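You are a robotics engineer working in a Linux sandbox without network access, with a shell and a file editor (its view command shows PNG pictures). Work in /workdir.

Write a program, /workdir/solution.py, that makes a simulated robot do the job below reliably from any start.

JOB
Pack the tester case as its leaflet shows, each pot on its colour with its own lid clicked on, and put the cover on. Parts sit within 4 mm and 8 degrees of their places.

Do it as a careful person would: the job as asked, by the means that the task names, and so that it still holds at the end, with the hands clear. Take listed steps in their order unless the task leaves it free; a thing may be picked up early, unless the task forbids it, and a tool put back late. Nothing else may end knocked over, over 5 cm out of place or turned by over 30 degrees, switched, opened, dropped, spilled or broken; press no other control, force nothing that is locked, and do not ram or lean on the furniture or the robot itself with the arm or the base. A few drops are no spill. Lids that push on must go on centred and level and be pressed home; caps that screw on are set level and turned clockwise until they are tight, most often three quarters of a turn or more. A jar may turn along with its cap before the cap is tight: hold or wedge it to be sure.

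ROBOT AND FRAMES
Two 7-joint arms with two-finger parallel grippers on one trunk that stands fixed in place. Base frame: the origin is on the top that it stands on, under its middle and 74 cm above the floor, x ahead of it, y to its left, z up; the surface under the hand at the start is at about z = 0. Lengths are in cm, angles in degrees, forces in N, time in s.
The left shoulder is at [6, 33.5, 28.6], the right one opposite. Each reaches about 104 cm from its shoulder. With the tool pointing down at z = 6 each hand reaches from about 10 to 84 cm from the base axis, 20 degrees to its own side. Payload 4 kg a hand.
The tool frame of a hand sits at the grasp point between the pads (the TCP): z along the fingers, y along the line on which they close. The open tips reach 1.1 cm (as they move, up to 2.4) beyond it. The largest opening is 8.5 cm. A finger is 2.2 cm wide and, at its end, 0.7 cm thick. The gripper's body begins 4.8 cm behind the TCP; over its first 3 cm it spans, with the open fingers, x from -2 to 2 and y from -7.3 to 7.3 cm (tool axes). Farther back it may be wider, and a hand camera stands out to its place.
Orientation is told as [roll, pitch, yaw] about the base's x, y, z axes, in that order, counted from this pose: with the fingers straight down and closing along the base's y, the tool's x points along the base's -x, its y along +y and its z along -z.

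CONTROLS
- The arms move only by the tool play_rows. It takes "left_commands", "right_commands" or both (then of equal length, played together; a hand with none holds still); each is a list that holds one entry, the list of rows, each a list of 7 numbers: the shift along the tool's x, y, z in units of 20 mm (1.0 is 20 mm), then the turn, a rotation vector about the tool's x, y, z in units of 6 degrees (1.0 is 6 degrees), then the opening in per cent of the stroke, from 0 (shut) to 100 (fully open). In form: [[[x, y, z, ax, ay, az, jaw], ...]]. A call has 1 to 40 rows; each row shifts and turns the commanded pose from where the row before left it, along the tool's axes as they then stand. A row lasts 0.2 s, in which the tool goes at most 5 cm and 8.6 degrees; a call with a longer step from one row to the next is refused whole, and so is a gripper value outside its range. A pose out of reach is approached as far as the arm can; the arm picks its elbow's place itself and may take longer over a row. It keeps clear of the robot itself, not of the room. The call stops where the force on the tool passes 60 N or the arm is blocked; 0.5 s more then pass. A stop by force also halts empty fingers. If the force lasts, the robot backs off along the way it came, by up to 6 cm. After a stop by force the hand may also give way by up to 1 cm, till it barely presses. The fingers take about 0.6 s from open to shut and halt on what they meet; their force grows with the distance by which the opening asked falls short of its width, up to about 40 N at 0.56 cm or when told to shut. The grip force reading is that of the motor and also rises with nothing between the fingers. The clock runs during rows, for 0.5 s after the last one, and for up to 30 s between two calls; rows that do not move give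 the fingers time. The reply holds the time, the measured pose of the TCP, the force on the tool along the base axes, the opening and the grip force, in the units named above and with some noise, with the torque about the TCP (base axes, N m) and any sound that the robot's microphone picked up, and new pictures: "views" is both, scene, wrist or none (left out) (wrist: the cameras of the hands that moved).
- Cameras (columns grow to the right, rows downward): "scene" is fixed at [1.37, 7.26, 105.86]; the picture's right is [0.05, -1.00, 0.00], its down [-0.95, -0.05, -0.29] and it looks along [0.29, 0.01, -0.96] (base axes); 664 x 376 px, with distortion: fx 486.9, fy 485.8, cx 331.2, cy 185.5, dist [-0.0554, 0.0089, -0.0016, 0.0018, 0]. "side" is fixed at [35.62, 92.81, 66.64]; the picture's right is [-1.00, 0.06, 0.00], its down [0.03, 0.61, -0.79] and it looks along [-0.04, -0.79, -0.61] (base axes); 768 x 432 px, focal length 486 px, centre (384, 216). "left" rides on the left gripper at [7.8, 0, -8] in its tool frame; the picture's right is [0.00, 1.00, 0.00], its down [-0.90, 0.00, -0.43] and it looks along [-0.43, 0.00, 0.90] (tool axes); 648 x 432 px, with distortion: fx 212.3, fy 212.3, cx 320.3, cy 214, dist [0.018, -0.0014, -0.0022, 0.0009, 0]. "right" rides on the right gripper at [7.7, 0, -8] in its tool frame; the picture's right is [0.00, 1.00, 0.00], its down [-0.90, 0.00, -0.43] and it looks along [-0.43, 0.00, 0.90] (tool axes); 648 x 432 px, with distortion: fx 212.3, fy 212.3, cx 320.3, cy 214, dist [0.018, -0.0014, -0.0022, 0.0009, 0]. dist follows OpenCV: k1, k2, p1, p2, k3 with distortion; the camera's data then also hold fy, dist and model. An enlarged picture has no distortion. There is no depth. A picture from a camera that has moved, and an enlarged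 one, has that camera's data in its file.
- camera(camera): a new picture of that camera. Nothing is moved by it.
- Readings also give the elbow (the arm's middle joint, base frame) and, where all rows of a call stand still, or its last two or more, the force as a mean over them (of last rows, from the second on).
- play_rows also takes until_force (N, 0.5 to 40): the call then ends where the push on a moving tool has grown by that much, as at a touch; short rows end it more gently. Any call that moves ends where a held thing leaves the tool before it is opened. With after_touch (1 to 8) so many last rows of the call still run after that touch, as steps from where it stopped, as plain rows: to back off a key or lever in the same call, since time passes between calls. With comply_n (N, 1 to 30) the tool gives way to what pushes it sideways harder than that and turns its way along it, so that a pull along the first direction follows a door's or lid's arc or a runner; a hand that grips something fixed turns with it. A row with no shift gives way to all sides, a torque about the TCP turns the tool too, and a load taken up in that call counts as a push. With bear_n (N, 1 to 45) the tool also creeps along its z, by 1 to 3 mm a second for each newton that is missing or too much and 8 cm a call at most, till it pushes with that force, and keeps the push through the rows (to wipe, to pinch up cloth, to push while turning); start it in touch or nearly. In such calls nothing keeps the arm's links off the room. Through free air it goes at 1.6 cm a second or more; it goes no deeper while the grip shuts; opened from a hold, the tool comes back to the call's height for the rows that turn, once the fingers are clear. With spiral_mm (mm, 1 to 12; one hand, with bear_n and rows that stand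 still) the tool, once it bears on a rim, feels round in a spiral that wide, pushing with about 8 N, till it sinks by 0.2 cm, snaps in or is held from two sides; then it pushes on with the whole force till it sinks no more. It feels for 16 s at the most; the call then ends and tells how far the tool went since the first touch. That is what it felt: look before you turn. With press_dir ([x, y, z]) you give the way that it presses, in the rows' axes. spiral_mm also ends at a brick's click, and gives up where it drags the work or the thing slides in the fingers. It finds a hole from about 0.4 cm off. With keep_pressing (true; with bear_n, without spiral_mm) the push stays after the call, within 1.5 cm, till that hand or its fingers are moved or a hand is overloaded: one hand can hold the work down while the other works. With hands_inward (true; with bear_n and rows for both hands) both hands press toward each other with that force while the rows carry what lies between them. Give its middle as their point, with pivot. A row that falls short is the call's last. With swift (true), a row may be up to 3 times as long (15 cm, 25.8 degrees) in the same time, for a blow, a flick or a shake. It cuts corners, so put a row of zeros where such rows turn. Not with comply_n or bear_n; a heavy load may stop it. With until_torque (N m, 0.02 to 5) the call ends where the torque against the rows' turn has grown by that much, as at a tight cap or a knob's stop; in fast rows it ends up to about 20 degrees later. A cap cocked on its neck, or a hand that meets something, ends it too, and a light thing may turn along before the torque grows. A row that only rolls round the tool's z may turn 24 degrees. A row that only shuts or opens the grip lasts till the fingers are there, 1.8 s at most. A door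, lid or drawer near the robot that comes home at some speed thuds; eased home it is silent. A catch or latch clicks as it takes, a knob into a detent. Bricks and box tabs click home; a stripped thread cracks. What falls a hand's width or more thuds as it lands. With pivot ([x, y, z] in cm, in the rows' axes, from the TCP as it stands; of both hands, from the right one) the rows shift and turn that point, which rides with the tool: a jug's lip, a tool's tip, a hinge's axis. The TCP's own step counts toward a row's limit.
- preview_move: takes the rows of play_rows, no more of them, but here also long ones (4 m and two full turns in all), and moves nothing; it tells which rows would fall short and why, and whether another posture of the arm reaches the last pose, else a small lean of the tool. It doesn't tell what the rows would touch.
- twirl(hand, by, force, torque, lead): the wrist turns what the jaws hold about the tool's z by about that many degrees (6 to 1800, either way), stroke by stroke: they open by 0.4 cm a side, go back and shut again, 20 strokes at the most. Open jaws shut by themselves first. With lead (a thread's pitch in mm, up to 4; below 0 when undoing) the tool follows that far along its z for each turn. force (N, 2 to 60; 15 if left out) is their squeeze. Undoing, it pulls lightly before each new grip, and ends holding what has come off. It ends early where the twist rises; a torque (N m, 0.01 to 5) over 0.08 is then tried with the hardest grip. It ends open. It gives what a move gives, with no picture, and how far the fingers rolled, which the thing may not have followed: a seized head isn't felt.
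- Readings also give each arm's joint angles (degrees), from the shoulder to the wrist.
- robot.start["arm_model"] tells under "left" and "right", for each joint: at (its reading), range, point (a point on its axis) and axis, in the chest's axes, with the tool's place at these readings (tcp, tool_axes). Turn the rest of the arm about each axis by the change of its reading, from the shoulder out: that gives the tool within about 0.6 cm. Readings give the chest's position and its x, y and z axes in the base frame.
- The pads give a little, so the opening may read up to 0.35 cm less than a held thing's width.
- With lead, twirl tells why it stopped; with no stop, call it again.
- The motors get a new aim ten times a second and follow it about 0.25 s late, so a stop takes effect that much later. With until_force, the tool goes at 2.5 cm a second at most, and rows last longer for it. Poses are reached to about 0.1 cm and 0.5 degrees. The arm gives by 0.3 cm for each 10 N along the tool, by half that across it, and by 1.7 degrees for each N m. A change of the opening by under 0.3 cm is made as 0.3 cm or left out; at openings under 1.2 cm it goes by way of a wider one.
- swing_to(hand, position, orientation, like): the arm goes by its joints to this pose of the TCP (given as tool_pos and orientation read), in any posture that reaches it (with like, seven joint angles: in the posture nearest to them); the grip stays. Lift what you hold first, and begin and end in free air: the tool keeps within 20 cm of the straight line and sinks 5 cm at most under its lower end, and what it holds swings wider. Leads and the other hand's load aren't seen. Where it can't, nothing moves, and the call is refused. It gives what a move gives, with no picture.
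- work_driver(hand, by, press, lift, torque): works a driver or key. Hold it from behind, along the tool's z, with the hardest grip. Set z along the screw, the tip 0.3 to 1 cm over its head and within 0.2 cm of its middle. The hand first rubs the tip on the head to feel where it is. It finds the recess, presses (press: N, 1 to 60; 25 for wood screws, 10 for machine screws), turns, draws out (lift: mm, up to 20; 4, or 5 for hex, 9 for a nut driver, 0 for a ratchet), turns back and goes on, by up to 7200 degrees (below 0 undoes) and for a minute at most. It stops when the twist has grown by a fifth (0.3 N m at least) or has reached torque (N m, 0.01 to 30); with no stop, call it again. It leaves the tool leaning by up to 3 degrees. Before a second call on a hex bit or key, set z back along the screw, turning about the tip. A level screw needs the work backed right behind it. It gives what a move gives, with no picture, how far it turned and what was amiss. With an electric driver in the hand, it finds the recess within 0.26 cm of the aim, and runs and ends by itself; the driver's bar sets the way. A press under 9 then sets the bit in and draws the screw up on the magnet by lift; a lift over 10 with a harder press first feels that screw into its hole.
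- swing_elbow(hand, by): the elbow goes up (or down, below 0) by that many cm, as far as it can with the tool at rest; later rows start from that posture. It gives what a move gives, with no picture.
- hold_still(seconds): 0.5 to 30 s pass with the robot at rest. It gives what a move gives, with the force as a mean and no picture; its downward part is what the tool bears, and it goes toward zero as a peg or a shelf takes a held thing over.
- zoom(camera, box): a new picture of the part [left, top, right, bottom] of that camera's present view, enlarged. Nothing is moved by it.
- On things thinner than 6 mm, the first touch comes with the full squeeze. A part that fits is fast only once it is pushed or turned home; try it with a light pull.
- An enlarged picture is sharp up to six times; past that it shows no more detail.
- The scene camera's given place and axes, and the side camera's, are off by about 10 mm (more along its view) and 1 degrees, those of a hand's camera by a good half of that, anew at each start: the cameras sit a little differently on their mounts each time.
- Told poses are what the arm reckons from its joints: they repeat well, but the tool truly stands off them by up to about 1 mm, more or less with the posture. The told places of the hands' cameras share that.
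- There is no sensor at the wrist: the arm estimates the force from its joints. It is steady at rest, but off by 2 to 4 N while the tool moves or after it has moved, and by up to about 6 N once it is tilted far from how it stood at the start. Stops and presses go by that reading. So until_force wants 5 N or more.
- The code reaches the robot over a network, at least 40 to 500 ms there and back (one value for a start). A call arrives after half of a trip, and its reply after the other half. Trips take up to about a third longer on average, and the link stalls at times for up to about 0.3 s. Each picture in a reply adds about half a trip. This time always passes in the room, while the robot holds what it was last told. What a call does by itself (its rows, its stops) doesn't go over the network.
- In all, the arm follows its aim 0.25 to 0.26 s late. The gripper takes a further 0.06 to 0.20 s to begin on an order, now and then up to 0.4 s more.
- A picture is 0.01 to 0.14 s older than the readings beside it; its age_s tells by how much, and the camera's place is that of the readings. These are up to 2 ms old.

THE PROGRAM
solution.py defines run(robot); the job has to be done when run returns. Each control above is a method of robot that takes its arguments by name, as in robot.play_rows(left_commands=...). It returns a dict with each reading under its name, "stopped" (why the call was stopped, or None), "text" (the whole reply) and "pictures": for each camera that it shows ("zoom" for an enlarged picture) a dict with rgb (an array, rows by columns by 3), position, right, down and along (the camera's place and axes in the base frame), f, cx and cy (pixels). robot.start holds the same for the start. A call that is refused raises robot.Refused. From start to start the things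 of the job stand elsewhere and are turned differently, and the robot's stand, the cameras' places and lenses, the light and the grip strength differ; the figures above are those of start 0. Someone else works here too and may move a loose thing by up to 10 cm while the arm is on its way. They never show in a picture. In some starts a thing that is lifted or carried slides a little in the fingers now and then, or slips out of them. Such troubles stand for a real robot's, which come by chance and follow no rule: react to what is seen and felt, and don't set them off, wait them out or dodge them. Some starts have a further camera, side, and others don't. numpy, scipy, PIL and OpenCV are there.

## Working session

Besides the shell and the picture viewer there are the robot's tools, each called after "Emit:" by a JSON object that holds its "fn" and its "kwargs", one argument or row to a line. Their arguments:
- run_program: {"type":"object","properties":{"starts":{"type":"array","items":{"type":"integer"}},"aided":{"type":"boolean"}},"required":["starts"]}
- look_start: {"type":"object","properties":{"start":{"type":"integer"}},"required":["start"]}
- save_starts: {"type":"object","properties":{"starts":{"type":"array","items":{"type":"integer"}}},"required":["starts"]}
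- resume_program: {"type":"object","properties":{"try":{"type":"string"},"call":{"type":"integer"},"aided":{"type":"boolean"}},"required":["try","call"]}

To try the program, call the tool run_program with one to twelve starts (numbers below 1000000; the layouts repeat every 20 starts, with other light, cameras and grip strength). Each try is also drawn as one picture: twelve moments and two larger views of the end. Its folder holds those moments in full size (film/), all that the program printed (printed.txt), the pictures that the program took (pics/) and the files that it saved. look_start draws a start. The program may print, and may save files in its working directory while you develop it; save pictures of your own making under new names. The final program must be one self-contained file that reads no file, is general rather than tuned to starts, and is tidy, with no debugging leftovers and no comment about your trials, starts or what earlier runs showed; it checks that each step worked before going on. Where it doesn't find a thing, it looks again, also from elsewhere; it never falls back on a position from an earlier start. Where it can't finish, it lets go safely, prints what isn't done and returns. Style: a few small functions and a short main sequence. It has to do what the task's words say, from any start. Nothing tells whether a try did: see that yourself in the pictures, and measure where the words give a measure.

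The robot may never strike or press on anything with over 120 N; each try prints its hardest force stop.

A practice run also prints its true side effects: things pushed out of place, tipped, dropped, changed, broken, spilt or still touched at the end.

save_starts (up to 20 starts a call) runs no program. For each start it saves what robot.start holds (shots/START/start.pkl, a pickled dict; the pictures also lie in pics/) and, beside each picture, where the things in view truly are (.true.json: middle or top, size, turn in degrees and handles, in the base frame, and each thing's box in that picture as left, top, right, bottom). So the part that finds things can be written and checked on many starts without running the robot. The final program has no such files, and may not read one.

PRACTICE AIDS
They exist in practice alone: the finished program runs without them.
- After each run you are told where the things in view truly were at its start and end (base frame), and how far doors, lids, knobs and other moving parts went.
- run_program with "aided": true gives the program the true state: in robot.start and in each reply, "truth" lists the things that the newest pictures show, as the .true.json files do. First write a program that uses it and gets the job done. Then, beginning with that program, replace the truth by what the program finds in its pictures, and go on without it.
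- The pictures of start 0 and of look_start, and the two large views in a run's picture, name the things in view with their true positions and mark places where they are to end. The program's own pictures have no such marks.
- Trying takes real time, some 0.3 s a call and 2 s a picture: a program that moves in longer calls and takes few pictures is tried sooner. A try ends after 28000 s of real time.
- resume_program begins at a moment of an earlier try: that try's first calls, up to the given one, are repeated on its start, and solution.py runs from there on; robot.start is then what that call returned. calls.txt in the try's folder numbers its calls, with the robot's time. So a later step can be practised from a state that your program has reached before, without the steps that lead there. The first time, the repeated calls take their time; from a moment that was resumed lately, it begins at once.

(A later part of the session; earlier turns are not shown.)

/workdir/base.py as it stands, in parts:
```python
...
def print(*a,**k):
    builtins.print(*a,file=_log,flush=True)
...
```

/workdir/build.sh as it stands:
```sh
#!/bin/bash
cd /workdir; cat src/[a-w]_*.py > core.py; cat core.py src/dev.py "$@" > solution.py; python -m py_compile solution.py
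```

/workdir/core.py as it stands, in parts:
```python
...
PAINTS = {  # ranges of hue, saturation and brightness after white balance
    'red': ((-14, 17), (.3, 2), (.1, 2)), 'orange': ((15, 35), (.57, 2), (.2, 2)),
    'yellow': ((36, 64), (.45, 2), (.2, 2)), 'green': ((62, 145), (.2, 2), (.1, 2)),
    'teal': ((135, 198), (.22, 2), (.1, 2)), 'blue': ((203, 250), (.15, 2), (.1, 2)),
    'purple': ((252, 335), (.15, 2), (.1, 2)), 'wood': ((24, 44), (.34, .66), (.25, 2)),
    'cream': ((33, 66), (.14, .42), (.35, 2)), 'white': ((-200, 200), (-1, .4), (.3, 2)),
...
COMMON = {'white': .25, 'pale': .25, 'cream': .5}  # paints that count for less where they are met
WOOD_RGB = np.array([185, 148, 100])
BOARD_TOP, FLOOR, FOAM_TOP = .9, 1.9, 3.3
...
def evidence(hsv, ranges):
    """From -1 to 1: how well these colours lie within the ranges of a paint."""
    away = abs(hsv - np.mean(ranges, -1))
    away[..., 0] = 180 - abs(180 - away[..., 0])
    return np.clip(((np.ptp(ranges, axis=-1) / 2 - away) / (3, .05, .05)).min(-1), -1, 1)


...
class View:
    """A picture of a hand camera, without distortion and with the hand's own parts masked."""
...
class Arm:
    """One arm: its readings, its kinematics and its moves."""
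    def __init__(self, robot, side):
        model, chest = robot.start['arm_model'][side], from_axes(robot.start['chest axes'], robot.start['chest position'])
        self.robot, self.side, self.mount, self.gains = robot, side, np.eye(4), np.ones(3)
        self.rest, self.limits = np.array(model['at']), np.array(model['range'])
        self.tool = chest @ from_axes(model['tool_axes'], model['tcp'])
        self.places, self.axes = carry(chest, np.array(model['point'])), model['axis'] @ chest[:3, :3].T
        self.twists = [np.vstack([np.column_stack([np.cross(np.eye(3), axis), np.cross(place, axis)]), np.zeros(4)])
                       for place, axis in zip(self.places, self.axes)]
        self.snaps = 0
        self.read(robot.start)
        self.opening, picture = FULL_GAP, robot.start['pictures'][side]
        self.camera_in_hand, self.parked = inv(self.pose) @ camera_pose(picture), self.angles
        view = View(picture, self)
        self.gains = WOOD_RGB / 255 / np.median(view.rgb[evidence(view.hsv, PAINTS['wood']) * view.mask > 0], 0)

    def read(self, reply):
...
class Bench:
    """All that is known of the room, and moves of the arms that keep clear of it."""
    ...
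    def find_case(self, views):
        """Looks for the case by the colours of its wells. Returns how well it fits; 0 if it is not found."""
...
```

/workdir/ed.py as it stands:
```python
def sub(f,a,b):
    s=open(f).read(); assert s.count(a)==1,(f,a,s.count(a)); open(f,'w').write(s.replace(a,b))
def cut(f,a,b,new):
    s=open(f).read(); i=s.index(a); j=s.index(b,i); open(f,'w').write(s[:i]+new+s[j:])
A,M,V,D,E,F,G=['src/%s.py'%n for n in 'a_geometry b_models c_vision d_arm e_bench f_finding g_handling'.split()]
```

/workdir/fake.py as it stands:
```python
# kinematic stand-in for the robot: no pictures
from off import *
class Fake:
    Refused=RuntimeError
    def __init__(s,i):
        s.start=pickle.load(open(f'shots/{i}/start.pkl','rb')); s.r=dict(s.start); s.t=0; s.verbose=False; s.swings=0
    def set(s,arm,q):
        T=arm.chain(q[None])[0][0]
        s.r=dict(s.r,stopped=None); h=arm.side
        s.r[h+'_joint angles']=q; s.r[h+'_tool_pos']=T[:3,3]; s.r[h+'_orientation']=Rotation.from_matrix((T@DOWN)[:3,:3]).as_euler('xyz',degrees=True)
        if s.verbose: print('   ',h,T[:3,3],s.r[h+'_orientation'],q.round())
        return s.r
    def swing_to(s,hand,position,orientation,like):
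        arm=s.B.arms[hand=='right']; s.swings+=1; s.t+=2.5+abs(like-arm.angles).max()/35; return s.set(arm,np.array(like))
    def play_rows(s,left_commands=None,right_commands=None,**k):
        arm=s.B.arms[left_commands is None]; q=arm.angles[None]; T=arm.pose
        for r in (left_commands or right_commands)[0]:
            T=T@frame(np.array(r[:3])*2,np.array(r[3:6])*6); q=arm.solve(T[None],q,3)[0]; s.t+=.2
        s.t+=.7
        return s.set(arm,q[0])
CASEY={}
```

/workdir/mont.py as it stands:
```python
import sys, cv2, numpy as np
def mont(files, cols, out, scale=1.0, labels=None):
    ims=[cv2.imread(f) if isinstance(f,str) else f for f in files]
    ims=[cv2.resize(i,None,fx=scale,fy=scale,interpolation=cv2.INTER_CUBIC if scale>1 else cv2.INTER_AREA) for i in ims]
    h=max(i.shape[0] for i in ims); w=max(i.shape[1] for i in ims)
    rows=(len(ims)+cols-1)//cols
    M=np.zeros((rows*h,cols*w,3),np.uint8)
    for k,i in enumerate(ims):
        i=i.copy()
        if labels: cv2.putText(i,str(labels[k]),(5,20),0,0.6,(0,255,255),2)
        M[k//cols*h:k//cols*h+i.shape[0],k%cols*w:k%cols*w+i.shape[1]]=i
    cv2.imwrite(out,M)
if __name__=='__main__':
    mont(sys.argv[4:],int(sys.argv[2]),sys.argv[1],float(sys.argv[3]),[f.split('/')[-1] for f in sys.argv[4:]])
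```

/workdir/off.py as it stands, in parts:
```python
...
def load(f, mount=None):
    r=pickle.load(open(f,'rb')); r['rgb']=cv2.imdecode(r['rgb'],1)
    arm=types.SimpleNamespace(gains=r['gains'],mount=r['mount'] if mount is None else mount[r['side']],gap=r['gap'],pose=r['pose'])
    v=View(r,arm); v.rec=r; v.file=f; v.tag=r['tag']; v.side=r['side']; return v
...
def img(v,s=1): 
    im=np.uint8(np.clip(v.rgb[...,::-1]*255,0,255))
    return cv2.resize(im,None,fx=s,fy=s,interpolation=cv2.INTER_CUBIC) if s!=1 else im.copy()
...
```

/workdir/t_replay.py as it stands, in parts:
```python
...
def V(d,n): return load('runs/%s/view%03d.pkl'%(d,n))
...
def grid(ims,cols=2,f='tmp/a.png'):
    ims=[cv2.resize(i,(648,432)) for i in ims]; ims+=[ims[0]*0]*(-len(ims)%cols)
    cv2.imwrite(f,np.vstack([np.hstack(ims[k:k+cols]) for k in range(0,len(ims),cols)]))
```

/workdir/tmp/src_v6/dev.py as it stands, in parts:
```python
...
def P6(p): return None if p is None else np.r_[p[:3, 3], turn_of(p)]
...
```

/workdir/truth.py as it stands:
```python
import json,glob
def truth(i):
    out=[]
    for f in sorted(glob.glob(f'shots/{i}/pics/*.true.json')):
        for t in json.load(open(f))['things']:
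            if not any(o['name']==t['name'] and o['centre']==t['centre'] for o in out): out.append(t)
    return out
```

```bash
cd /workdir; export OMP_NUM_THREADS=1 OPENBLAS_NUM_THREADS=1; cat runs/020_start53/log.txt | cut -c1-200; cat > tmp/q.py <<'E'
import sys; sys.path.insert(0,'.')
from t_replay import *
vs=[V('020_start53',n) for n in range(0,5)]
print([v.rec['gains'] for v in vs])
grid([img(v,1) for v in vs[1:]])
E
python tmp/q.py; cat off.py | head -60
```

```text
  view 0 start f=212
  view 1 start f=212
  [1] 10.3 swing l n=0  [31.08, 12.08, 35.07] [0.0, -0.1, 179.8] F [0.0, 2.6, 0.3] gap 8.52  
  [2] 11.7 play_ l n=2  [31.17, 12.11, 35.07] [0.0, -0.1, -179.7] F [-0.5, 2.2, 0.2] gap 8.52  
  view 2 start f=212
  [4] 14.6 swing l n=0  [31.11, 0.06, 34.98] [-0.2, -0.1, -179.7] F [-1.3, 2.5, 1.3] gap 8.52  
  [5] 15.9 play_ l n=2  [31.13, 0.12, 35.14] [0.0, -0.1, 179.8] F [-1.1, 1.9, 1.1] gap 8.52  
  view 3 start f=212
  [7] 19.3 swing l n=0  [31.1, 24.18, 35.05] [0.1, -0.1, -179.9] F [-1.8, 1.4, 2.0] gap 8.52  
  [8] 20.7 play_ l n=2  [31.16, 24.04, 35.05] [0.0, -0.1, -179.9] F [-1.9, 1.6, 2.0] gap 8.52  
  view 4 start f=212
[array([1., 1., 1.]), array([1., 1., 1.]), array([1.48, 1.57, 1.5 ]), array([1.48, 1.57, 1.5 ]), array([1.48, 1.57, 1.5 ])]
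import pickle,glob,types,os
from core import *
np.set_printoptions(precision=2, suppress=True, linewidth=200)
import core; core.log=lambda *a:None
def P6(p): return None if p is None else np.r_[p[:3, 3], turn_of(p)]
def load(f, mount=None):
    r=pickle.load(open(f,'rb')); r['rgb']=cv2.imdecode(r['rgb'],1)
    arm=types.SimpleNamespace(gains=r['gains'],mount=r['mount'] if mount is None else mount[r['side']],gap=r['gap'],pose=r['pose'])
    v=View(r,arm); v.rec=r; v.file=f; v.tag=r['tag']; v.side=r['side']; return v
def views(d,tag=None,side=None,mount=None):
    out=[]
    for f in sorted(glob.glob(d+'/view*.pkl')):
        r=pickle.load(open(f,'rb')); t=r['tag'] if isinstance(r['tag'],str) else r['tag'][0]
        if (tag is None or t in tag.split()) and side in (None,r['side']): out.append(load(f,mount))
    return out
def img(v,s=1): 
    im=np.uint8(np.clip(v.rgb[...,::-1]*255,0,255))
    return cv2.resize(im,None,fx=s,fy=s,interpolation=cv2.INTER_CUBIC) if s!=1 else im.copy()
def draw(im,v,thing,others=(),s=1,col=(0,255,0)):
    used=thing.shape.outline(carry(inv(thing.pose),v.eye[None]))[0]
    p=carry(thing.pose,thing.shape.edges[used]); p=p[v.shows(p,thing,list(others) or [thing])]
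    for q in (v.project(p)+.5)*s-.5: cv2.circle(im,(int(q[0]*16),int(q[1]*16)),8,col,-1,cv2.LINE_AA,4)
    return im
NEW=sorted(glob.glob('runs/010_start*'))
DIRS=['runs/008_start0']+['runs/009_start%d'%i for i in (1,4,6,8,11,15,18)]
MOUNTS=pickle.load(open('tmp/mounts.pkl','rb')) if os.path.exists('tmp/mounts.pkl') else {}
def resid(v,t,others=None,s=1.5,gain=15,reach=.12):
    l,n,f,_=v.match(t,others or [t],reach); n=n/norm(n,axis=1,keepdims=True); p=v.project(l); r=((f-p)*n).sum(-1)
    im=img(v,s)
    for a,b,c in zip(p,n,r):
        a=(a+.5)*s-.5
        if abs(c)<8: cv2.line(im,tuple(np.int32(a*16)),tuple(np.int32((a+b*c*gain)*16)),(0,255,255),1,cv2.LINE_AA,4)
        cv2.circle(im,tuple(np.int32(a*16)),20,(0,0,255) if abs(c)>=8 else (0,255,0),-1,cv2.LINE_AA,4)
    return im
from truth import truth
def closeups(word):
    for d in NEW:
        T=truth(int(d.split('start')[1]))
        for f in sorted(glob.glob(d+'/view*.pkl')):
            tag=pickle.load(open(f,'rb'))['tag']
            if tag[0]=='close' and word in tag[1]:
                t=[t for t in T if t['centre']==tag[2]]
                if t: yield load(f,MOUNTS[d]),t[0]
def tpose(t): return frame(t['centre'],[0,0,t['yaw']+180*('swatch' in t['name'])])
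def dims(make,x0,word,free=np.diag([.3,.3,.1,.1,.1,1]),step=.05,rounds=3,sel=lambda t:t['tilt']<1):
    """fits the shape's dimensions by coordinate search on the robust edge cost"""
    from scipy.spatial import cKDTree
    D=[(v,tpose(t)) for v,t in closeups(word) if sel(t)]; x=np.array(x0,float)
    for r in range(rounds):
        shape=make(*x); H=np.eye(len(x))*1e-3; g=np.zeros(len(x)); S=[];M=[];Q=[]
        alts=[make(*(x+step*e)) for e in np.eye(len(x))]
        for v,p in D:
            th=Thing('',shape,p); S.append(fit(th,[v],[th],free,.3)); Q.append(P6(inv(p)@th.pose)); l,n,f,_=v.match(th,[th],.12); n=n/norm(n,axis=1,keepdims=True)
            k=cKDTree(shape.edges).query(l)[1]; px=v.project(carry(th.pose,l)); res=((px-f)*n).sum(-1); J=[]
            for a in alts:
                d=(a.quadmid-shape.quadmid)[shape.edge_ids[k]]
                J.append(((v.project(carry(th.pose,l+d))-px)*n).sum(-1)/step)
            P=np.array([((v.project(carry(nudge(th.pose,.01*e),l))-px)*n).sum(-1)/.01 for e in free]); J=np.array(J); w=1/(1+(res/1.)**2)**2
            A=P*w@P.T+np.eye(len(free))*3; Bm=J*w@P.T
            H+=J*w@J.T-Bm@np.linalg.solve(A,Bm.T); g+=J*w@res; M.append(np.median(abs(res)))
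```

View /workdir/tmp/a.png

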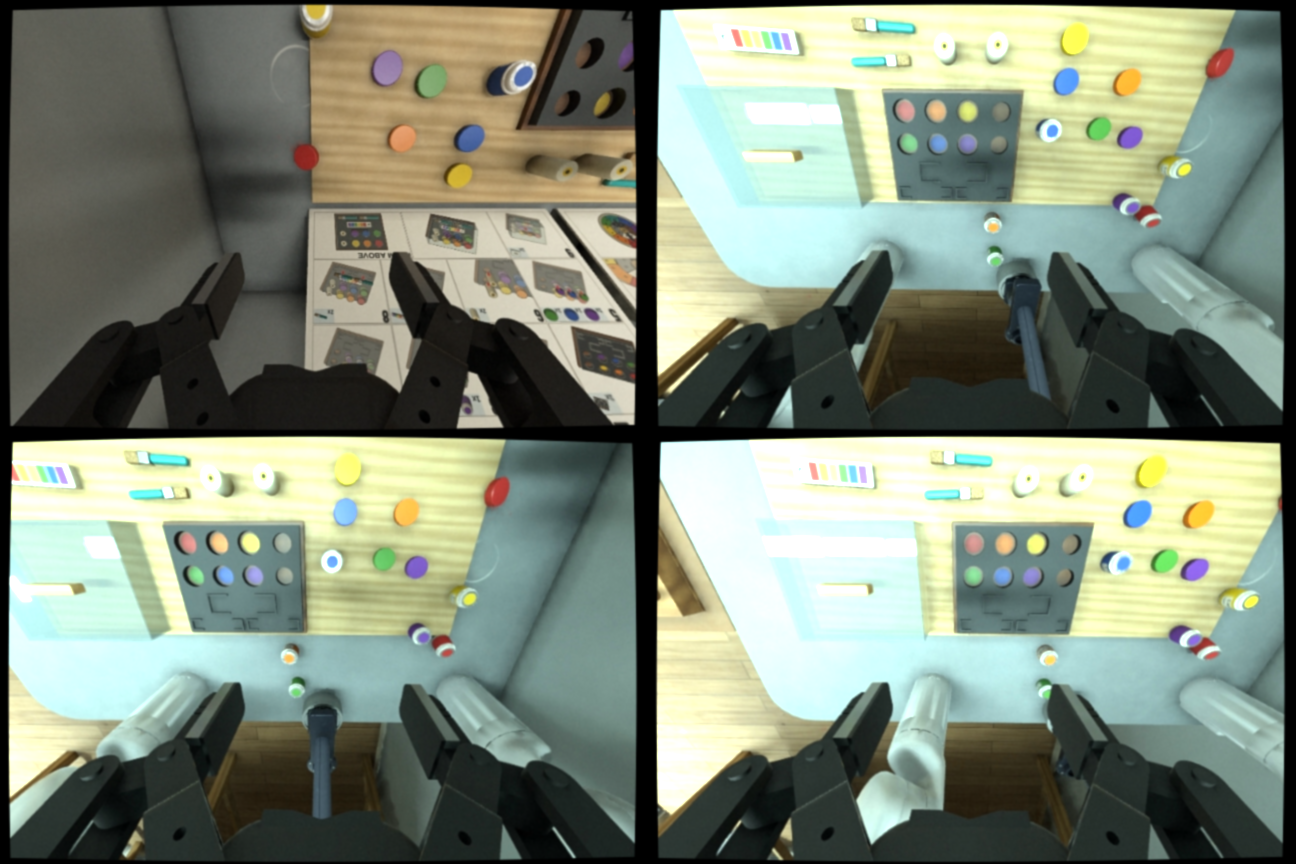

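```bash
cd /workdir && export OMP_NUM_THREADS=1 OPENBLAS_NUM_THREADS=1; cat > tmp/q.py <<'E'
import sys; sys.path.insert(0,'.')
from t_replay import *
v=V('020_start53',0); a=img(v); m=(evidence(v.hsv, PAINTS['wood']) * v.mask > 0); b=a.copy(); b[m]=(255,0,255)
w=V('020_start53',2); 
grid([a,b,w.rec['rgb'][...,::-1].copy()])
print(v.rec['pose'][:3,3])
for d in sorted(glob.glob('runs/0[12][0789]_start*')):
    try:
        out=[]
        for side,n0 in (('left',0),('right',1)):
            fs=sorted(glob.glob(d+'/view*.pkl'))
            rs=[pickle.load(open(f,'rb')) for f in fs[2:30]]
            g=[r['gains'] for r in rs if r['side']==side][0]
            out.append(g)
        print(d[5:],*out)
    except Exception as e: print(d,e)
E
python tmp/q.py
```

```text
[44.22 12.73 27.08]
010_start10 [1.17 1.18 1.17] [1.23 1.18 1.12]
010_start12 [1.27 1.27 1.27] [1.52 1.52 1.52]
010_start13 [1.09 1.11 1.13] [1.05 1.03 1.  ]
010_start14 [1.57 1.51 1.39] [1.39 1.39 1.34]
010_start16 [1.4  1.46 1.54] [1.25 1.23 1.23]
010_start17 [1.26 1.21 1.16] [1.11 1.09 1.05]
010_start19 [1.35 1.26 1.22] [1.14 1.1  1.06]
010_start2 [1.11 1.11 1.09] [0.89 0.89 0.85]
010_start3 [1.3  1.33 1.34] [1.03 1.   0.97]
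010_start5 [1.38 1.38 1.36] [1.17 1.16 1.11]
010_start7 [1.28 1.22 1.18] [1.12 1.07 1.01]
010_start9 [1.33 1.26 1.2 ] [1.22 1.22 1.22]
017_start23 [0.91 0.92 0.85] [1.02 1.02 0.98]
017_start27 [1.43 1.51 1.62] [1.31 1.31 1.37]
017_start35 [1.2  1.16 1.12] [1.25 1.15 1.06]
017_start38 [1.23 1.25 1.24] [1.1  1.11 1.11]
017_start39 [1.29 1.29 1.27] [1.33 1.26 1.19]
017_start46 [1.52 1.55 1.59] [1.34 1.3  1.28]
018_start28 [1.24 1.23 1.27] [1.47 1.44 1.45]
018_start29 [1.34 1.37 1.38] [0.99 0.98 0.97]
018_start30 [1.63 1.58 1.5 ] [1.62 1.55 1.43]
018_start36 [1.5  1.42 1.32] [1.17 1.1  1.01]
018_start58 [1.52 1.52 1.61] [1.31 1.31 1.33]
018_start59 [1.01 1.01 0.99] [1.23 1.2  1.2 ]
019_start33 [1.23 1.21 1.17] [1.23 1.23 1.21]
019_start34 [1.52 1.44 1.36] [1.36 1.31 1.27]
019_start37 [1.03 1.02 1.04] [1.09 1.11 1.09]
019_start40 [1.28 1.33 1.43] [1.16 1.2  1.24]
019_start41 [1.32 1.3  1.37] [1.11 1.13 1.19]
019_start42 [1.37 1.39 1.41] [1.25 1.3  1.29]
020_start43 [1.34 1.27 1.17] [1.48 1.39 1.26]
020_start44 [1.7  1.68 1.73] [1.48 1.45 1.45]
020_start45 [1.24 1.19 1.13] [1.41 1.35 1.35]
020_start47 [1.31 1.33 1.33] [1.13 1.09 1.04]
020_start48 [1.57 1.55 1.49] [1.33 1.26 1.2 ]
020_start49 [1.19 1.2  1.16] [1.19 1.19 1.17]
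020_start50 [1.6  1.52 1.55] [1.58 1.61 1.64]
020_start51 [1.09 1.07 1.05] [0.96 0.94 0.9 ]
020_start52 [1.49 1.53 1.54] [1.22 1.23 1.19]
runs/020_start53 list index out of range
020_start54 [1.2  1.21 1.21] [1.34 1.37 1.32]
020_start55 [1.4  1.38 1.34] [1.26 1.26 1.28]
```

View /workdir/tmp/a.png

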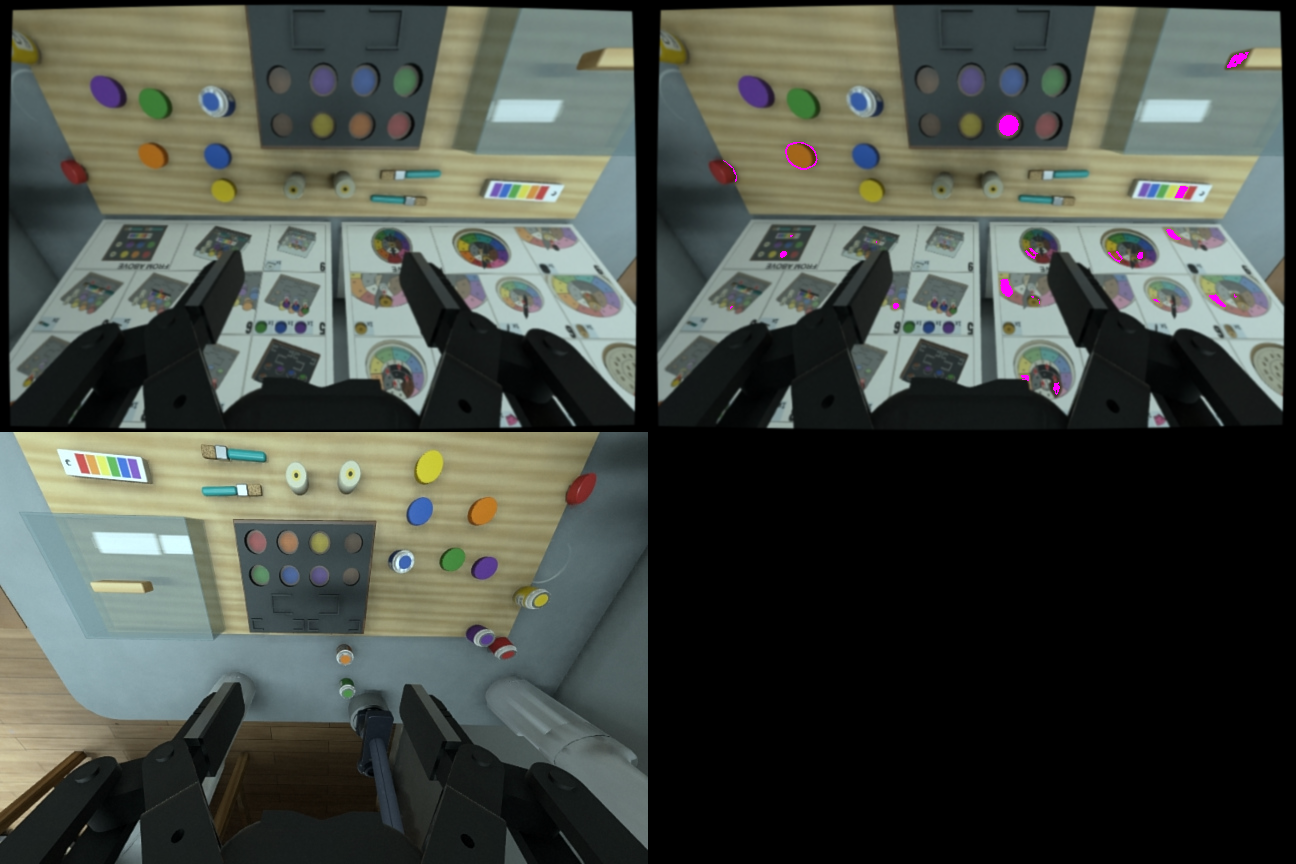

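Emit:
{"fn": "save_starts", "kwargs": {
  "starts": [1000,1001,1002,1003,1004,1005,1006,1007,1008,1009,1010,1011,1012,1013,1014,1015,1016,1017,1018,1019]
}}

```text
shots/1000: start.pkl, pics/000_scene.true.json, pics/000_right.true.json, pics/000_left.true.json, pics/000_side.true.json
shots/1001: start.pkl, pics/000_scene.true.json, pics/000_right.true.json, pics/000_left.true.json, pics/000_side.true.json
shots/1002: start.pkl, pics/000_scene.true.json, pics/000_right.true.json, pics/000_left.true.json, pics/000_side.true.json
shots/1003: start.pkl, pics/000_scene.true.json, pics/000_right.true.json, pics/000_left.true.json, pics/000_side.true.json
shots/1004: start.pkl, pics/000_scene.true.json, pics/000_right.true.json, pics/000_left.true.json, pics/000_side.true.json
shots/1005: start.pkl, pics/000_scene.true.json, pics/000_right.true.json, pics/000_left.true.json, pics/000_side.true.json
shots/1006: start.pkl, pics/000_scene.true.json, pics/000_right.true.json, pics/000_left.true.json, pics/000_side.true.json
shots/1007: start.pkl, pics/000_scene.true.json, pics/000_right.true.json, pics/000_left.true.json, pics/000_side.true.json
shots/1008: start.pkl, pics/000_scene.true.json, pics/000_right.true.json, pics/000_left.true.json, pics/000_side.true.json
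shots/1009: start.pkl, pics/000_scene.true.json, pics/000_right.true.json, pics/000_left.true.json, pics/000_side.true.json
shots/1010: start.pkl, pics/000_scene.true.json, pics/000_right.true.json, pics/000_left.true.json, pics/000_side.true.json
shots/1011: start.pkl, pics/000_scene.true.json, pics/000_right.true.json, pics/000_left.true.json, pics/000_side.true.json
shots/1012: start.pkl, pics/000_scene.true.json, pics/000_right.true.json, pics/000_left.true.json, pics/000_side.true.json
shots/1013: start.pkl, pics/000_scene.true.json, pics/000_right.true.json, pics/000_left.true.json, pics/000_side.true.json
shots/1014: start.pkl, pics/000_scene.true.json, pics/000_right.true.json, pics/000_left.true.json, pics/000_side.true.json
shots/1015: start.pkl, pics/000_scene.true.json, pics/000_right.true.json, pics/000_left.true.json, pics/000_side.true.json
shots/1016: start.pkl, pics/000_scene.true.json, pics/000_right.true.json, pics/000_left.true.json, pics/000_side.true.json
shots/1017: start.pkl, pics/000_scene.true.json, pics/000_right.true.json, pics/000_left.true.json, pics/000_side.true.json
shots/1018: start.pkl, pics/000_scene.true.json, pics/000_right.true.json, pics/000_left.true.json, pics/000_side.true.json
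shots/1019: start.pkl, pics/000_scene.true.json, pics/000_right.true.json, pics/000_left.true.json, pics/000_side.true.json
```

```bash
cd /workdir; ls shots | wc -l
```

```text
40
```

Emit:
{"fn": "save_starts", "kwargs": {
  "starts": [1020,1021,1022,1023,1024,1025,1026,1027,1028,1029,1030,1031,1032,1033,1034,1035,1036,1037,1038,1039]
}}

```text
shots/1020: start.pkl, pics/000_scene.true.json, pics/000_right.true.json, pics/000_left.true.json, pics/000_side.true.json
shots/1021: start.pkl, pics/000_scene.true.json, pics/000_right.true.json, pics/000_left.true.json, pics/000_side.true.json
shots/1022: start.pkl, pics/000_scene.true.json, pics/000_right.true.json, pics/000_left.true.json, pics/000_side.true.json
shots/1023: start.pkl, pics/000_scene.true.json, pics/000_right.true.json, pics/000_left.true.json, pics/000_side.true.json
shots/1024: start.pkl, pics/000_scene.true.json, pics/000_right.true.json, pics/000_left.true.json, pics/000_side.true.json
shots/1025: start.pkl, pics/000_scene.true.json, pics/000_right.true.json, pics/000_left.true.json, pics/000_side.true.json
shots/1026: start.pkl, pics/000_scene.true.json, pics/000_right.true.json, pics/000_left.true.json, pics/000_side.true.json
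shots/1027: start.pkl, pics/000_scene.true.json, pics/000_right.true.json, pics/000_left.true.json, pics/000_side.true.json
shots/1028: start.pkl, pics/000_scene.true.json, pics/000_right.true.json, pics/000_left.true.json, pics/000_side.true.json
shots/1029: start.pkl, pics/000_scene.true.json, pics/000_right.true.json, pics/000_left.true.json, pics/000_side.true.json
shots/1030: start.pkl, pics/000_scene.true.json, pics/000_right.true.json, pics/000_left.true.json, pics/000_side.true.json
shots/1031: start.pkl, pics/000_scene.true.json, pics/000_right.true.json, pics/000_left.true.json, pics/000_side.true.json
shots/1032: start.pkl, pics/000_scene.true.json, pics/000_right.true.json, pics/000_left.true.json, pics/000_side.true.json
shots/1033: start.pkl, pics/000_scene.true.json, pics/000_right.true.json, pics/000_left.true.json, pics/000_side.true.json
shots/1034: start.pkl, pics/000_scene.true.json, pics/000_right.true.json, pics/000_left.true.json, pics/000_side.true.json
shots/1035: start.pkl, pics/000_scene.true.json, pics/000_right.true.json, pics/000_left.true.json, pics/000_side.true.json
shots/1036: start.pkl, pics/000_scene.true.json, pics/000_right.true.json, pics/000_left.true.json, pics/000_side.true.json
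shots/1037: start.pkl, pics/000_scene.true.json, pics/000_right.true.json, pics/000_left.true.json, pics/000_side.true.json
shots/1038: start.pkl, pics/000_scene.true.json, pics/000_right.true.json, pics/000_left.true.json, pics/000_side.true.json
shots/1039: start.pkl, pics/000_scene.true.json, pics/000_right.true.json, pics/000_left.true.json, pics/000_side.true.json
```

```bash
cd /workdir && export OMP_NUM_THREADS=1 OPENBLAS_NUM_THREADS=1; cat > t_wb.py <<'E'
from t_replay import *
def wide(v,hue=(12,80),sat=(.15,.75)):
    m=evidence(v.hsv,(hue,sat,(.15,2)))*v.mask>0
    return np.median(v.rgb[m],0),m.sum()
def hsv(c): return cv2.cvtColor(np.float32([[c]]),cv2.COLOR_RGB2HSV)[0,0]
if __name__=='__main__':
  R=[]
  for d in sorted(glob.glob('shots/*')):
    s=pickle.load(open(d+'/start.pkl','rb')); F=Fake(0); F.start=s
    for side in ('left','right'):
        a=Arm(F,side); g=a.gains; a.gains=np.ones(3); v=View(s['pictures'][side],a); c,n=wide(v)
        g2=WOOD_RGB/255/c; R.append(np.r_[hsv(c),n])
        if abs(g2/g-1).max()>.04: print(d,side,hsv(c),n,g,g2)
  R=np.array(R); print(np.percentile(R,[0,5,50,95,100],axis=0))
  for d in ['020_start44','020_start43','020_start51','020_start50','020_start49']:
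    for side in ('left','right'):
      vs=[load(f) for f in sorted(glob.glob('runs/%s/view*.pkl'%d))[2:160:2]]
      C=np.array([hsv(c) for c,n in (wide(v,(20,55),(.25,.7)) for v in vs if v.side==side and v.f<213) if n>15000])
      print(d,side,len(C),*np.percentile(C,[0,25,50,75,100],axis=0).T)
E
python t_wb.py
```

```text
shots/0 left [34.57  0.46  0.62] 165656 [1.11 1.16 1.22] [1.16 1.16 1.17]
shots/1 right [39.78  0.21  0.43] 171522 [1.05 1.06 1.06] [1.68 1.45 1.15]
shots/10 left [37.34  0.39  0.6 ] 106026 [1.17 1.18 1.17] [1.21 1.13 1.07]
shots/1000 left [36.51  0.45  0.57] 197703 [1.22 1.29 1.37] [1.28 1.24 1.25]
shots/1000 right [38.72  0.21  0.56] 155832 [0.88 0.9  0.9 ] [1.29 1.12 0.89]
shots/1001 left [30.72  0.49  0.71] 194300 [0.96 1.04 1.09] [1.03 1.08 1.1 ]
shots/1001 right [40.71  0.21  0.43] 183995 [1.01 1.05 1.09] [1.7  1.46 1.17]
shots/1002 left [32.82  0.45  0.56] 173364 [1.34 1.37 1.49] [1.29 1.29 1.26]
shots/1004 left [37.78  0.41  0.59] 106534 [1.19 1.18 1.18] [1.23 1.16 1.13]
shots/1004 right [34.86  0.44  0.55] 81716 [1.34 1.34 1.36] [1.33 1.31 1.29]
shots/1005 left [33.36  0.39  0.69] 156353 [1.07 1.08 1.05] [1.06 1.03 0.94]
shots/1005 right [39.9   0.21  0.46] 147656 [0.98 0.97 0.96] [1.57 1.35 1.07]
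shots/1006 left [36.21  0.41  0.71] 105344 [0.94 0.96 0.96] [1.02 0.98 0.93]
shots/1006 right [33.64  0.22  0.45] 185602 [0.86 0.91 0.93] [1.61 1.42 1.11]
shots/1007 left [34.49  0.4   0.6 ] 140137 [1.21 1.19 1.16] [1.21 1.16 1.09]
shots/1008 left [35.54  0.38  0.53] 113450 [1.37 1.36 1.35] [1.36 1.29 1.19]
shots/1008 right [32.99  0.43  0.63] 87530 [1.16 1.16 1.14] [1.15 1.14 1.09]
shots/1009 left [33.51  0.46  0.54] 151695 [1.36 1.39 1.46] [1.34 1.34 1.34]
shots/1009 right [28.07  0.33  0.52] 143843 [1.21 1.25 1.26] [1.38 1.34 1.11]
shots/1011 left [33.92  0.41  0.51] 131865 [1.5 1.5 1.5] [1.43 1.39 1.31]
shots/1011 right [35.77  0.23  0.44] 185668 [1.1  1.16 1.16] [1.64 1.44 1.14]
shots/1013 left [37.72  0.43  0.53] 182011 [1.32 1.34 1.41] [1.36 1.29 1.29]
shots/1013 right [33.15  0.41  0.59] 76978 [1.21 1.21 1.21] [1.22 1.2  1.13]
shots/1014 left [32.32  0.46  0.54] 185719 [1.23 1.3  1.33] [1.34 1.36 1.34]
shots/1014 right [36.07  0.19  0.37] 184461 [1.1  1.14 1.16] [1.94 1.68 1.29]
shots/1015 left [33.62  0.41  0.54] 175360 [1.47 1.48 1.51] [1.33 1.3  1.23]
shots/1015 right [36.22  0.41  0.54] 64039 [1.28 1.25 1.23] [1.34 1.28 1.23]
shots/1016 left [35.75  0.4   0.6 ] 142465 [1.32 1.31 1.32] [1.22 1.16 1.1 ]
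shots/1016 right [33.57  0.42  0.54] 87794 [1.35 1.35 1.33] [1.34 1.32 1.25]
shots/1017 left [37.58  0.4   0.57] 132759 [1.22 1.22 1.25] [1.27 1.2  1.15]
shots/1017 right [33.65  0.43  0.6 ] 124319 [1.11 1.1  1.11] [1.21 1.19 1.15]
shots/1018 left [35.83  0.43  0.55] 146803 [1.38 1.36 1.43] [1.31 1.27 1.25]
shots/1020 right [32.49  0.38  0.56] 154953 [1.08 1.09 1.06] [1.3  1.26 1.13]
shots/1021 left [34.43  0.41  0.53] 144494 [1.35 1.37 1.42] [1.36 1.32 1.25]
shots/1021 right [32.9   0.28  0.33] 142686 [1.36 1.36 1.4 ] [2.21 2.02 1.65]
shots/1022 left [32.8   0.41  0.58] 140101 [1.32 1.33 1.33] [1.25 1.22 1.14]
shots/1022 right [36.28  0.24  0.51] 170016 [1.07 1.1  1.11] [1.42 1.25 1.01]
shots/1023 left [32.98  0.45  0.51] 168035 [1.47 1.53 1.63] [1.42 1.43 1.4 ]
shots/1023 right [36.67  0.23  0.39] 197093 [1.31 1.39 1.49] [1.86 1.64 1.31]
shots/1024 left [33.91  0.47  0.62] 183804 [1.11 1.18 1.24] [1.17 1.17 1.18]
shots/1026 right [36.92  0.45  0.45] 72548 [1.65 1.61 1.68] [1.6  1.55 1.57]
shots/1027 left [40.25  0.41  0.62] 152340 [1.15 1.14 1.19] [1.16 1.08 1.07]
shots/1027 right [39.23  0.22  0.41] 177779 [1.04 1.06 1.08] [1.79 1.55 1.23]
shots/1028 left [40.31  0.39  0.49] 111761 [1.4  1.38 1.38] [1.47 1.35 1.31]
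shots/1028 right [32.97  0.43  0.71] 93775 [1.03 1.04 1.03] [1.03 1.02 0.97]
shots/1029 left [36.41  0.41  0.55] 179959 [1.27 1.33 1.37] [1.33 1.27 1.22]
shots/1031 left [30.57  0.38  0.63] 156811 [1.18 1.2  1.18] [1.16 1.14 1.01]
shots/1032 left [36.84  0.43  0.49] 169828 [1.49 1.5  1.6 ] [1.47 1.41 1.39]
shots/1032 right [40.08  0.3   0.42] 199442 [1.31 1.35 1.44] [1.72 1.53 1.32]
shots/1033 left [36.27  0.39  0.53] 129313 [1.36 1.31 1.28] [1.36 1.29 1.21]
shots/1033 right [35.63  0.37  0.64] 119502 [0.96 0.94 0.91] [1.13 1.06 0.96]
shots/1034 left [32.21  0.45  0.61] 173884 [1.2  1.24 1.25] [1.19 1.2  1.17]
shots/1036 left [33.54  0.42  0.5 ] 173648 [1.5  1.53 1.6 ] [1.45 1.42 1.34]
shots/1037 left [40.9   0.41  0.63] 133827 [1.11 1.08 1.1 ] [1.15 1.05 1.05]
shots/1037 right [33.05  0.4   0.65] 104017 [1.06 1.06 1.05] [1.12 1.09 1.02]
shots/1038 left [32.7   0.39  0.55] 118886 [1.35 1.35 1.28] [1.31 1.27 1.15]
shots/1038 right [39.96  0.18  0.45] 144379 [0.96 0.94 0.91] [1.62 1.38 1.06]
shots/11 left [34.34  0.38  0.59] 111822 [1.23 1.25 1.24] [1.24 1.18 1.08]
shots/12 left [35.97  0.41  0.57] 144226 [1.27 1.27 1.27] [1.27 1.21 1.16]
shots/12 right [33.62  0.43  0.48] 101486 [1.52 1.52 1.52] [1.52 1.49 1.43]
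shots/13 left [37.24  0.42  0.64] 141937 [1.09 1.11 1.13] [1.13 1.07 1.05]
shots/14 right [31.64  0.41  0.52] 78065 [1.39 1.39 1.34] [1.41 1.39 1.28]
shots/15 left [35.3   0.39  0.67] 105595 [1.03 1.01 0.98] [1.08 1.03 0.96]
shots/16 left [33.45  0.44  0.53] 142415 [1.4  1.46 1.54] [1.36 1.36 1.32]
shots/18 left [34.38  0.43  0.6 ] 131113 [1.22 1.22 1.22] [1.21 1.19 1.14]
shots/2 left [36.86  0.36  0.63] 142627 [1.11 1.11 1.09] [1.15 1.07 0.97]
shots/2 right [34.88  0.21  0.44] 120832 [0.89 0.89 0.85] [1.65 1.45 1.12]
shots/3 left [34.22  0.42  0.56] 155719 [1.3  1.33 1.34] [1.3  1.27 1.2 ]
shots/4 left [37.01  0.46  0.65] 179348 [1.04 1.06 1.12] [1.12 1.09 1.11]
shots/5 left [36.41  0.39  0.52] 131651 [1.38 1.38 1.36] [1.4  1.32 1.24]
shots/6 left [37.49  0.38  0.61] 139822 [1.19 1.18 1.2 ] [1.19 1.11 1.04]
shots/6 right [36.15  0.43  0.54] 95892 [1.25 1.23 1.26] [1.33 1.28 1.26]
shots/8 left [29.87  0.47  0.45] 188777 [1.71 1.84 1.98] [1.62 1.69 1.64]
shots/9 right [33.63  0.42  0.61] 91074 [1.22 1.22 1.22] [1.2  1.17 1.12]
[[    28.07      0.18      0.33  43955.  ]
 [    32.21      0.21      0.43  54226.4 ]
 [    35.26      0.41      0.56 109546.5 ]
 [    39.91      0.46      0.7  185670.55]
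 [    40.9       0.49      0.74 199442.  ]]
020_start44 left 12 [32.56 33.   33.87 34.22 34.69] [0.41 0.43 0.45 0.45 0.46] [0.67 0.74 0.8  0.81 0.85]
020_start44 right 7 [32.57 33.22 33.98 34.24 34.54] [0.43 0.44 0.45 0.46 0.46] [0.7  0.75 0.78 0.8  0.82]
020_start43 left 15 [31.59 33.32 33.66 33.83 34.79] [0.42 0.46 0.46 0.47 0.48] [0.47 0.68 0.71 0.74 0.79]
020_start43 right 13 [33.02 33.81 34.01 34.35 34.51] [0.43 0.45 0.45 0.45 0.46] [0.75 0.79 0.83 0.84 0.86]
020_start51 left 14 [33.46 34.58 34.78 34.9  35.37] [0.45 0.45 0.46 0.46 0.47] [0.68 0.78 0.81 0.85 0.87]
020_start51 right 9 [33.14 34.17 34.21 34.59 34.82] [0.45 0.45 0.45 0.46 0.48] [0.6  0.67 0.68 0.7  0.72]
020_start50 left 17 [29.27 33.57 33.65 33.8  35.43] [0.43 0.44 0.45 0.46 0.52] [0.44 0.73 0.81 0.89 0.93]
020_start50 right 7 [33.95 33.97 34.   34.04 34.35] [0.45 0.45 0.45 0.46 0.47] [0.76 0.8  0.82 0.82 0.83]
020_start49 left 35 [28.87 31.36 33.25 33.72 36.93] [0.36 0.45 0.46 0.47 0.53] [0.46 0.76 0.82 0.89 0.97]
020_start49 right 18 [29.66 33.61 33.94 34.1  34.51] [0.43 0.46 0.47 0.47 0.51] [0.43 0.69 0.77 0.83 0.91]
```

```bash
cd /workdir && export OMP_NUM_THREADS=1 OPENBLAS_NUM_THREADS=1; cat > t_wb.py <<'E'
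from t_replay import *
def hsv(c): return cv2.cvtColor(np.float32([[c]]),cv2.COLOR_RGB2HSV)[0,0]
def balance(pic,a,first):
    a.gains=np.ones(3)
    for ranges in (first,PAINTS['wood'],PAINTS['wood']):
        v=View(pic,a); m=evidence(v.hsv,ranges)*v.mask>0
        a.gains=a.gains*WOOD_RGB/255/np.median(v.rgb[m],0)
    return a.gains
if __name__=='__main__':
  first=((15,70),(.3,.7),(.2,2))
  v=V('020_start53',0); a=v.arm; print(balance(v.rec,a,first), hsv(WOOD_RGB/255/a.gains))
  R=[];bad=0
  for d in sorted(glob.glob('shots/*')):
    s=pickle.load(open(d+'/start.pkl','rb')); F=Fake(0); F.start=s
    for side in ('left','right'):
        a=Arm(F,side); g=a.gains; pic=s['pictures'][side]; g2=balance(pic,a,first); R.append(hsv(WOOD_RGB/255/g2))
        if abs(g2/g-1).max()>.04: print(d,side,g,g2)
        for cast in ([.88,1,1],[1.12,1,1],[1,1,1.15],[1,1,.85],[.9,1,1.1],[1.1,1,.9]):
            g3=balance(dict(pic,rgb=np.uint8((pic['rgb']*cast).clip(0,255))),a,first)*cast
            if abs(g3/g2-1).max()>.06: bad+=1; print('   cast',d,side,cast,g3/g2)
  print(np.percentile(R,[0,5,50,95,100],axis=0),bad)
E
python t_wb.py | tail -50
```

```text
[1.39 1.14 1.02] [54.84  0.27  0.52]
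   cast shots/1 right [1, 1, 0.85] [1.64 1.39 1.09]
   cast shots/1 right [1.1, 1, 0.9] [1.65 1.39 1.08]
   cast shots/1000 right [1.1, 1, 0.9] [1.51 1.27 0.99]
   cast shots/1001 right [1, 1, 0.85] [1.75 1.44 1.07]
   cast shots/1001 right [1.1, 1, 0.9] [1.77 1.45 1.08]
   cast shots/1005 right [1.1, 1, 0.9] [1.68 1.43 1.12]
   cast shots/1006 right [1, 1, 0.85] [1.92 1.6  1.22]
   cast shots/1006 right [1.1, 1, 0.9] [1.94 1.61 1.22]
   cast shots/1009 right [1.1, 1, 0.9] [1.34 1.14 0.92]
   cast shots/1011 right [1.1, 1, 0.9] [1.5  1.25 0.98]
   cast shots/1014 right [1, 1, 0.85] [1.8  1.49 1.12]
   cast shots/1014 right [1.1, 1, 0.9] [1.81 1.5  1.12]
   cast shots/1021 right [1.1, 1, 0.9] [1.87 1.55 1.19]
   cast shots/1022 right [1.1, 1, 0.9] [1.38 1.17 0.93]
   cast shots/1023 right [1, 1, 0.85] [1.45 1.2  0.86]
   cast shots/1023 right [1.1, 1, 0.9] [1.46 1.2  0.86]
   cast shots/1027 right [1.1, 1, 0.9] [1.79 1.5  1.15]
   cast shots/1031 right [0.9, 1, 1.1] [1.39 1.45 1.76]
   cast shots/1032 right [1, 1, 0.85] [1.32 1.13 0.92]
   cast shots/1032 right [1.1, 1, 0.9] [1.32 1.13 0.91]
   cast shots/1033 right [1.1, 1, 0.9] [1.61 1.37 1.1 ]
   cast shots/1038 right [1.1, 1, 0.9] [1.7  1.46 1.16]
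   cast shots/2 right [1.1, 1, 0.9] [2.04 1.73 1.35]
[[30.1   0.38  0.42]
 [31.61  0.4   0.49]
 [34.14  0.45  0.59]
 [38.24  0.51  0.75]
 [39.1   0.54  0.84]] 23
```

```bash
cd /workdir && export OMP_NUM_THREADS=1 OPENBLAS_NUM_THREADS=1; cat > tmp/q.py <<'E'
import sys; sys.path.insert(0,'.')
from t_wb import *
first=((15,70),(.3,.7),(.2,2))
def ref(pic,a):
    a.gains=np.ones(3); v=View(pic,a); m=(v.mask==0); m[:200]=0; m[-12:]=0; m[:,:20]=0; m[:,-20:]=0
    c=np.median(v.rgb[m],0); return c
v=V('020_start53',0); c=ref(v.rec,v.arm); g=balance(v.rec,v.arm,first); print(c*255, c*g/(c*g)[1], g/g[1])
R=[];G=[]
for d in sorted(glob.glob('shots/*')):
    s=pickle.load(open(d+'/start.pkl','rb')); F=Fake(0); F.start=s
    for side in ('left','right'):
        a=Arm(F,side); g=a.gains; c=ref(s['pictures'][side],a); R.append(np.r_[c*g/(c*g)[1],c[1]*255]); G.append(g/g[1])
print(np.percentile(R,[0,5,50,95,100],axis=0)); print(np.percentile(G,[0,5,50,95,100],axis=0))
v=V('020_start53',0); rgb=v.rec['rgb']
for p in ((60,200),(150,440),(330,640-200),(230,330),(20,300)): print(p,rgb[p[0]-3:p[0]+4,p[1]-3:p[1]+4].mean((0,1)))
v=V('020_start53',2); rgb=v.rec['rgb']
for p in ((60,200),(30,500),(240,120),(230,200),(150,300)): print(p,rgb[p[0]-3:p[0]+4,p[1]-3:p[1]+4].mean((0,1)),hsv(rgb[p[0]-3:p[0]+4,p[1]-3:p[1]+4].mean((0,1))/255))
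E
python tmp/q.py
```

```text
[20.34 24.22 23.69] [1.03 1.   0.88] [1.22 1.   0.9 ]
[[ 1.03  1.    0.82 21.55]
 [ 1.04  1.    0.84 28.18]
 [ 1.09  1.    0.91 44.83]
 [ 1.15  1.    0.97 73.22]
 [ 1.18  1.    1.   89.08]]
[[0.92 1.   0.92]
 [0.95 1.   0.94]
 [1.   1.   1.  ]
 [1.06 1.   1.06]
 [1.08 1.   1.09]]
(60, 200) [144.82 143.04 109.96]
(150, 440) [167.12 166.43 130.84]
(330, 440) [ 9.12 11.29 10.73]
(230, 330) [122.24 138.08 135.24]
(20, 300) [52.18 64.18 66.02]
(60, 200) [155.29 175.96 142.9 ] [97.52  0.19  0.69]
(30, 500) [164.31 161.49 123.12] [55.9   0.25  0.64]
(240, 120) [139.92 168.12 173.69] [189.9    0.19   0.68]
(230, 200) [132.47 156.84 162.27] [190.93   0.18   0.64]
(150, 300) [62.22 73.61 76.27] [191.34   0.18   0.3 ]
```

```bash
cd /workdir && export OMP_NUM_THREADS=1 OPENBLAS_NUM_THREADS=1; python - <<'E'
from ed import *
sub(D,"""        view = View(picture, self)
        self.gains = WOOD_RGB / 255 / np.median(view.rgb[evidence(view.hsv, PAINTS['wood']) * view.mask > 0], 0)
""","""        self.balance(picture)

    def balance(self, picture):
        \"\"\"Sets the camera's gains: roughly by the hand's own grey parts, then by the wood of the board.\"\"\"
        view = View(picture, self)
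        grey = view.rgb[(view.mask == 0) & (view.hsv[..., 2] < .3)].mean(0)
        self.gains = HAND_TINT * grey[1] / grey
        for _ in range(2):
            view = View(picture, self)
            self.gains *= WOOD_RGB / np.median(view.rgb[evidence(view.hsv, PAINTS['wood']) * view.mask > 0], 0)
""")
sub(M,"WOOD_RGB = np.array([185, 148, 100])","WOOD_RGB, HAND_TINT = np.array([.725, .58, .392]), np.array([1.08, 1, .92])")
E
./build.sh; cat > t_wb.py <<'E'
from t_replay import *
def bal(pic,a): a.gains=np.ones(3); Arm.balance(a,pic); return a.gains
v=V('020_start53',0); g=bal(v.rec,v.arm); print(g)
F=Fake(13); B=Bench(F)
for n in (2,3,4):
    w=V('020_start53',n); w.arm.gains=g; w2=View(w.rec,w.arm); print(B.find_case([w2]),P6(B.case.pose))
bad=0;R=[]
for d in sorted(glob.glob('shots/*')):
    s=pickle.load(open(d+'/start.pkl','rb')); F=Fake(0); F.start=s
    for side in ('left','right'):
        a=Arm(F,side); g2=a.gains; pic=s['pictures'][side]; a.gains=np.ones(3); v=View(pic,a)
        g=WOOD_RGB / np.median(v.rgb[evidence(v.hsv, PAINTS['wood']) * v.mask > 0], 0)
        if abs(g2/g-1).max()>.04: print(d,side,g,g2)
        for cast in ([.75,1,1],[1.25,1,1],[1,1,1.25],[1,1,.75],[.85,1,1.15],[1.15,1,.85],[.6,.6,.6],[1,.85,1]):
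            g3=bal(dict(pic,rgb=np.uint8((pic['rgb']*cast).clip(0,255))),a)*cast
            if not abs(g3/g2-1).max()<.06: bad+=1; print('   cast',d,side,cast,g3/g2)
print(bad)
E
python t_wb.py | tail -40
```

```text
[1.39 1.14 1.02]
0.8788388 [32.22 15.02 -0.16 -0.32 -0.39 -0.35]
0.83063316 [32.27 15.03 -0.26 -0.77 -0.55 -0.3 ]
0.80492723 [32.15 15.16  0.11 -0.07 -0.94 -0.21]
0
```

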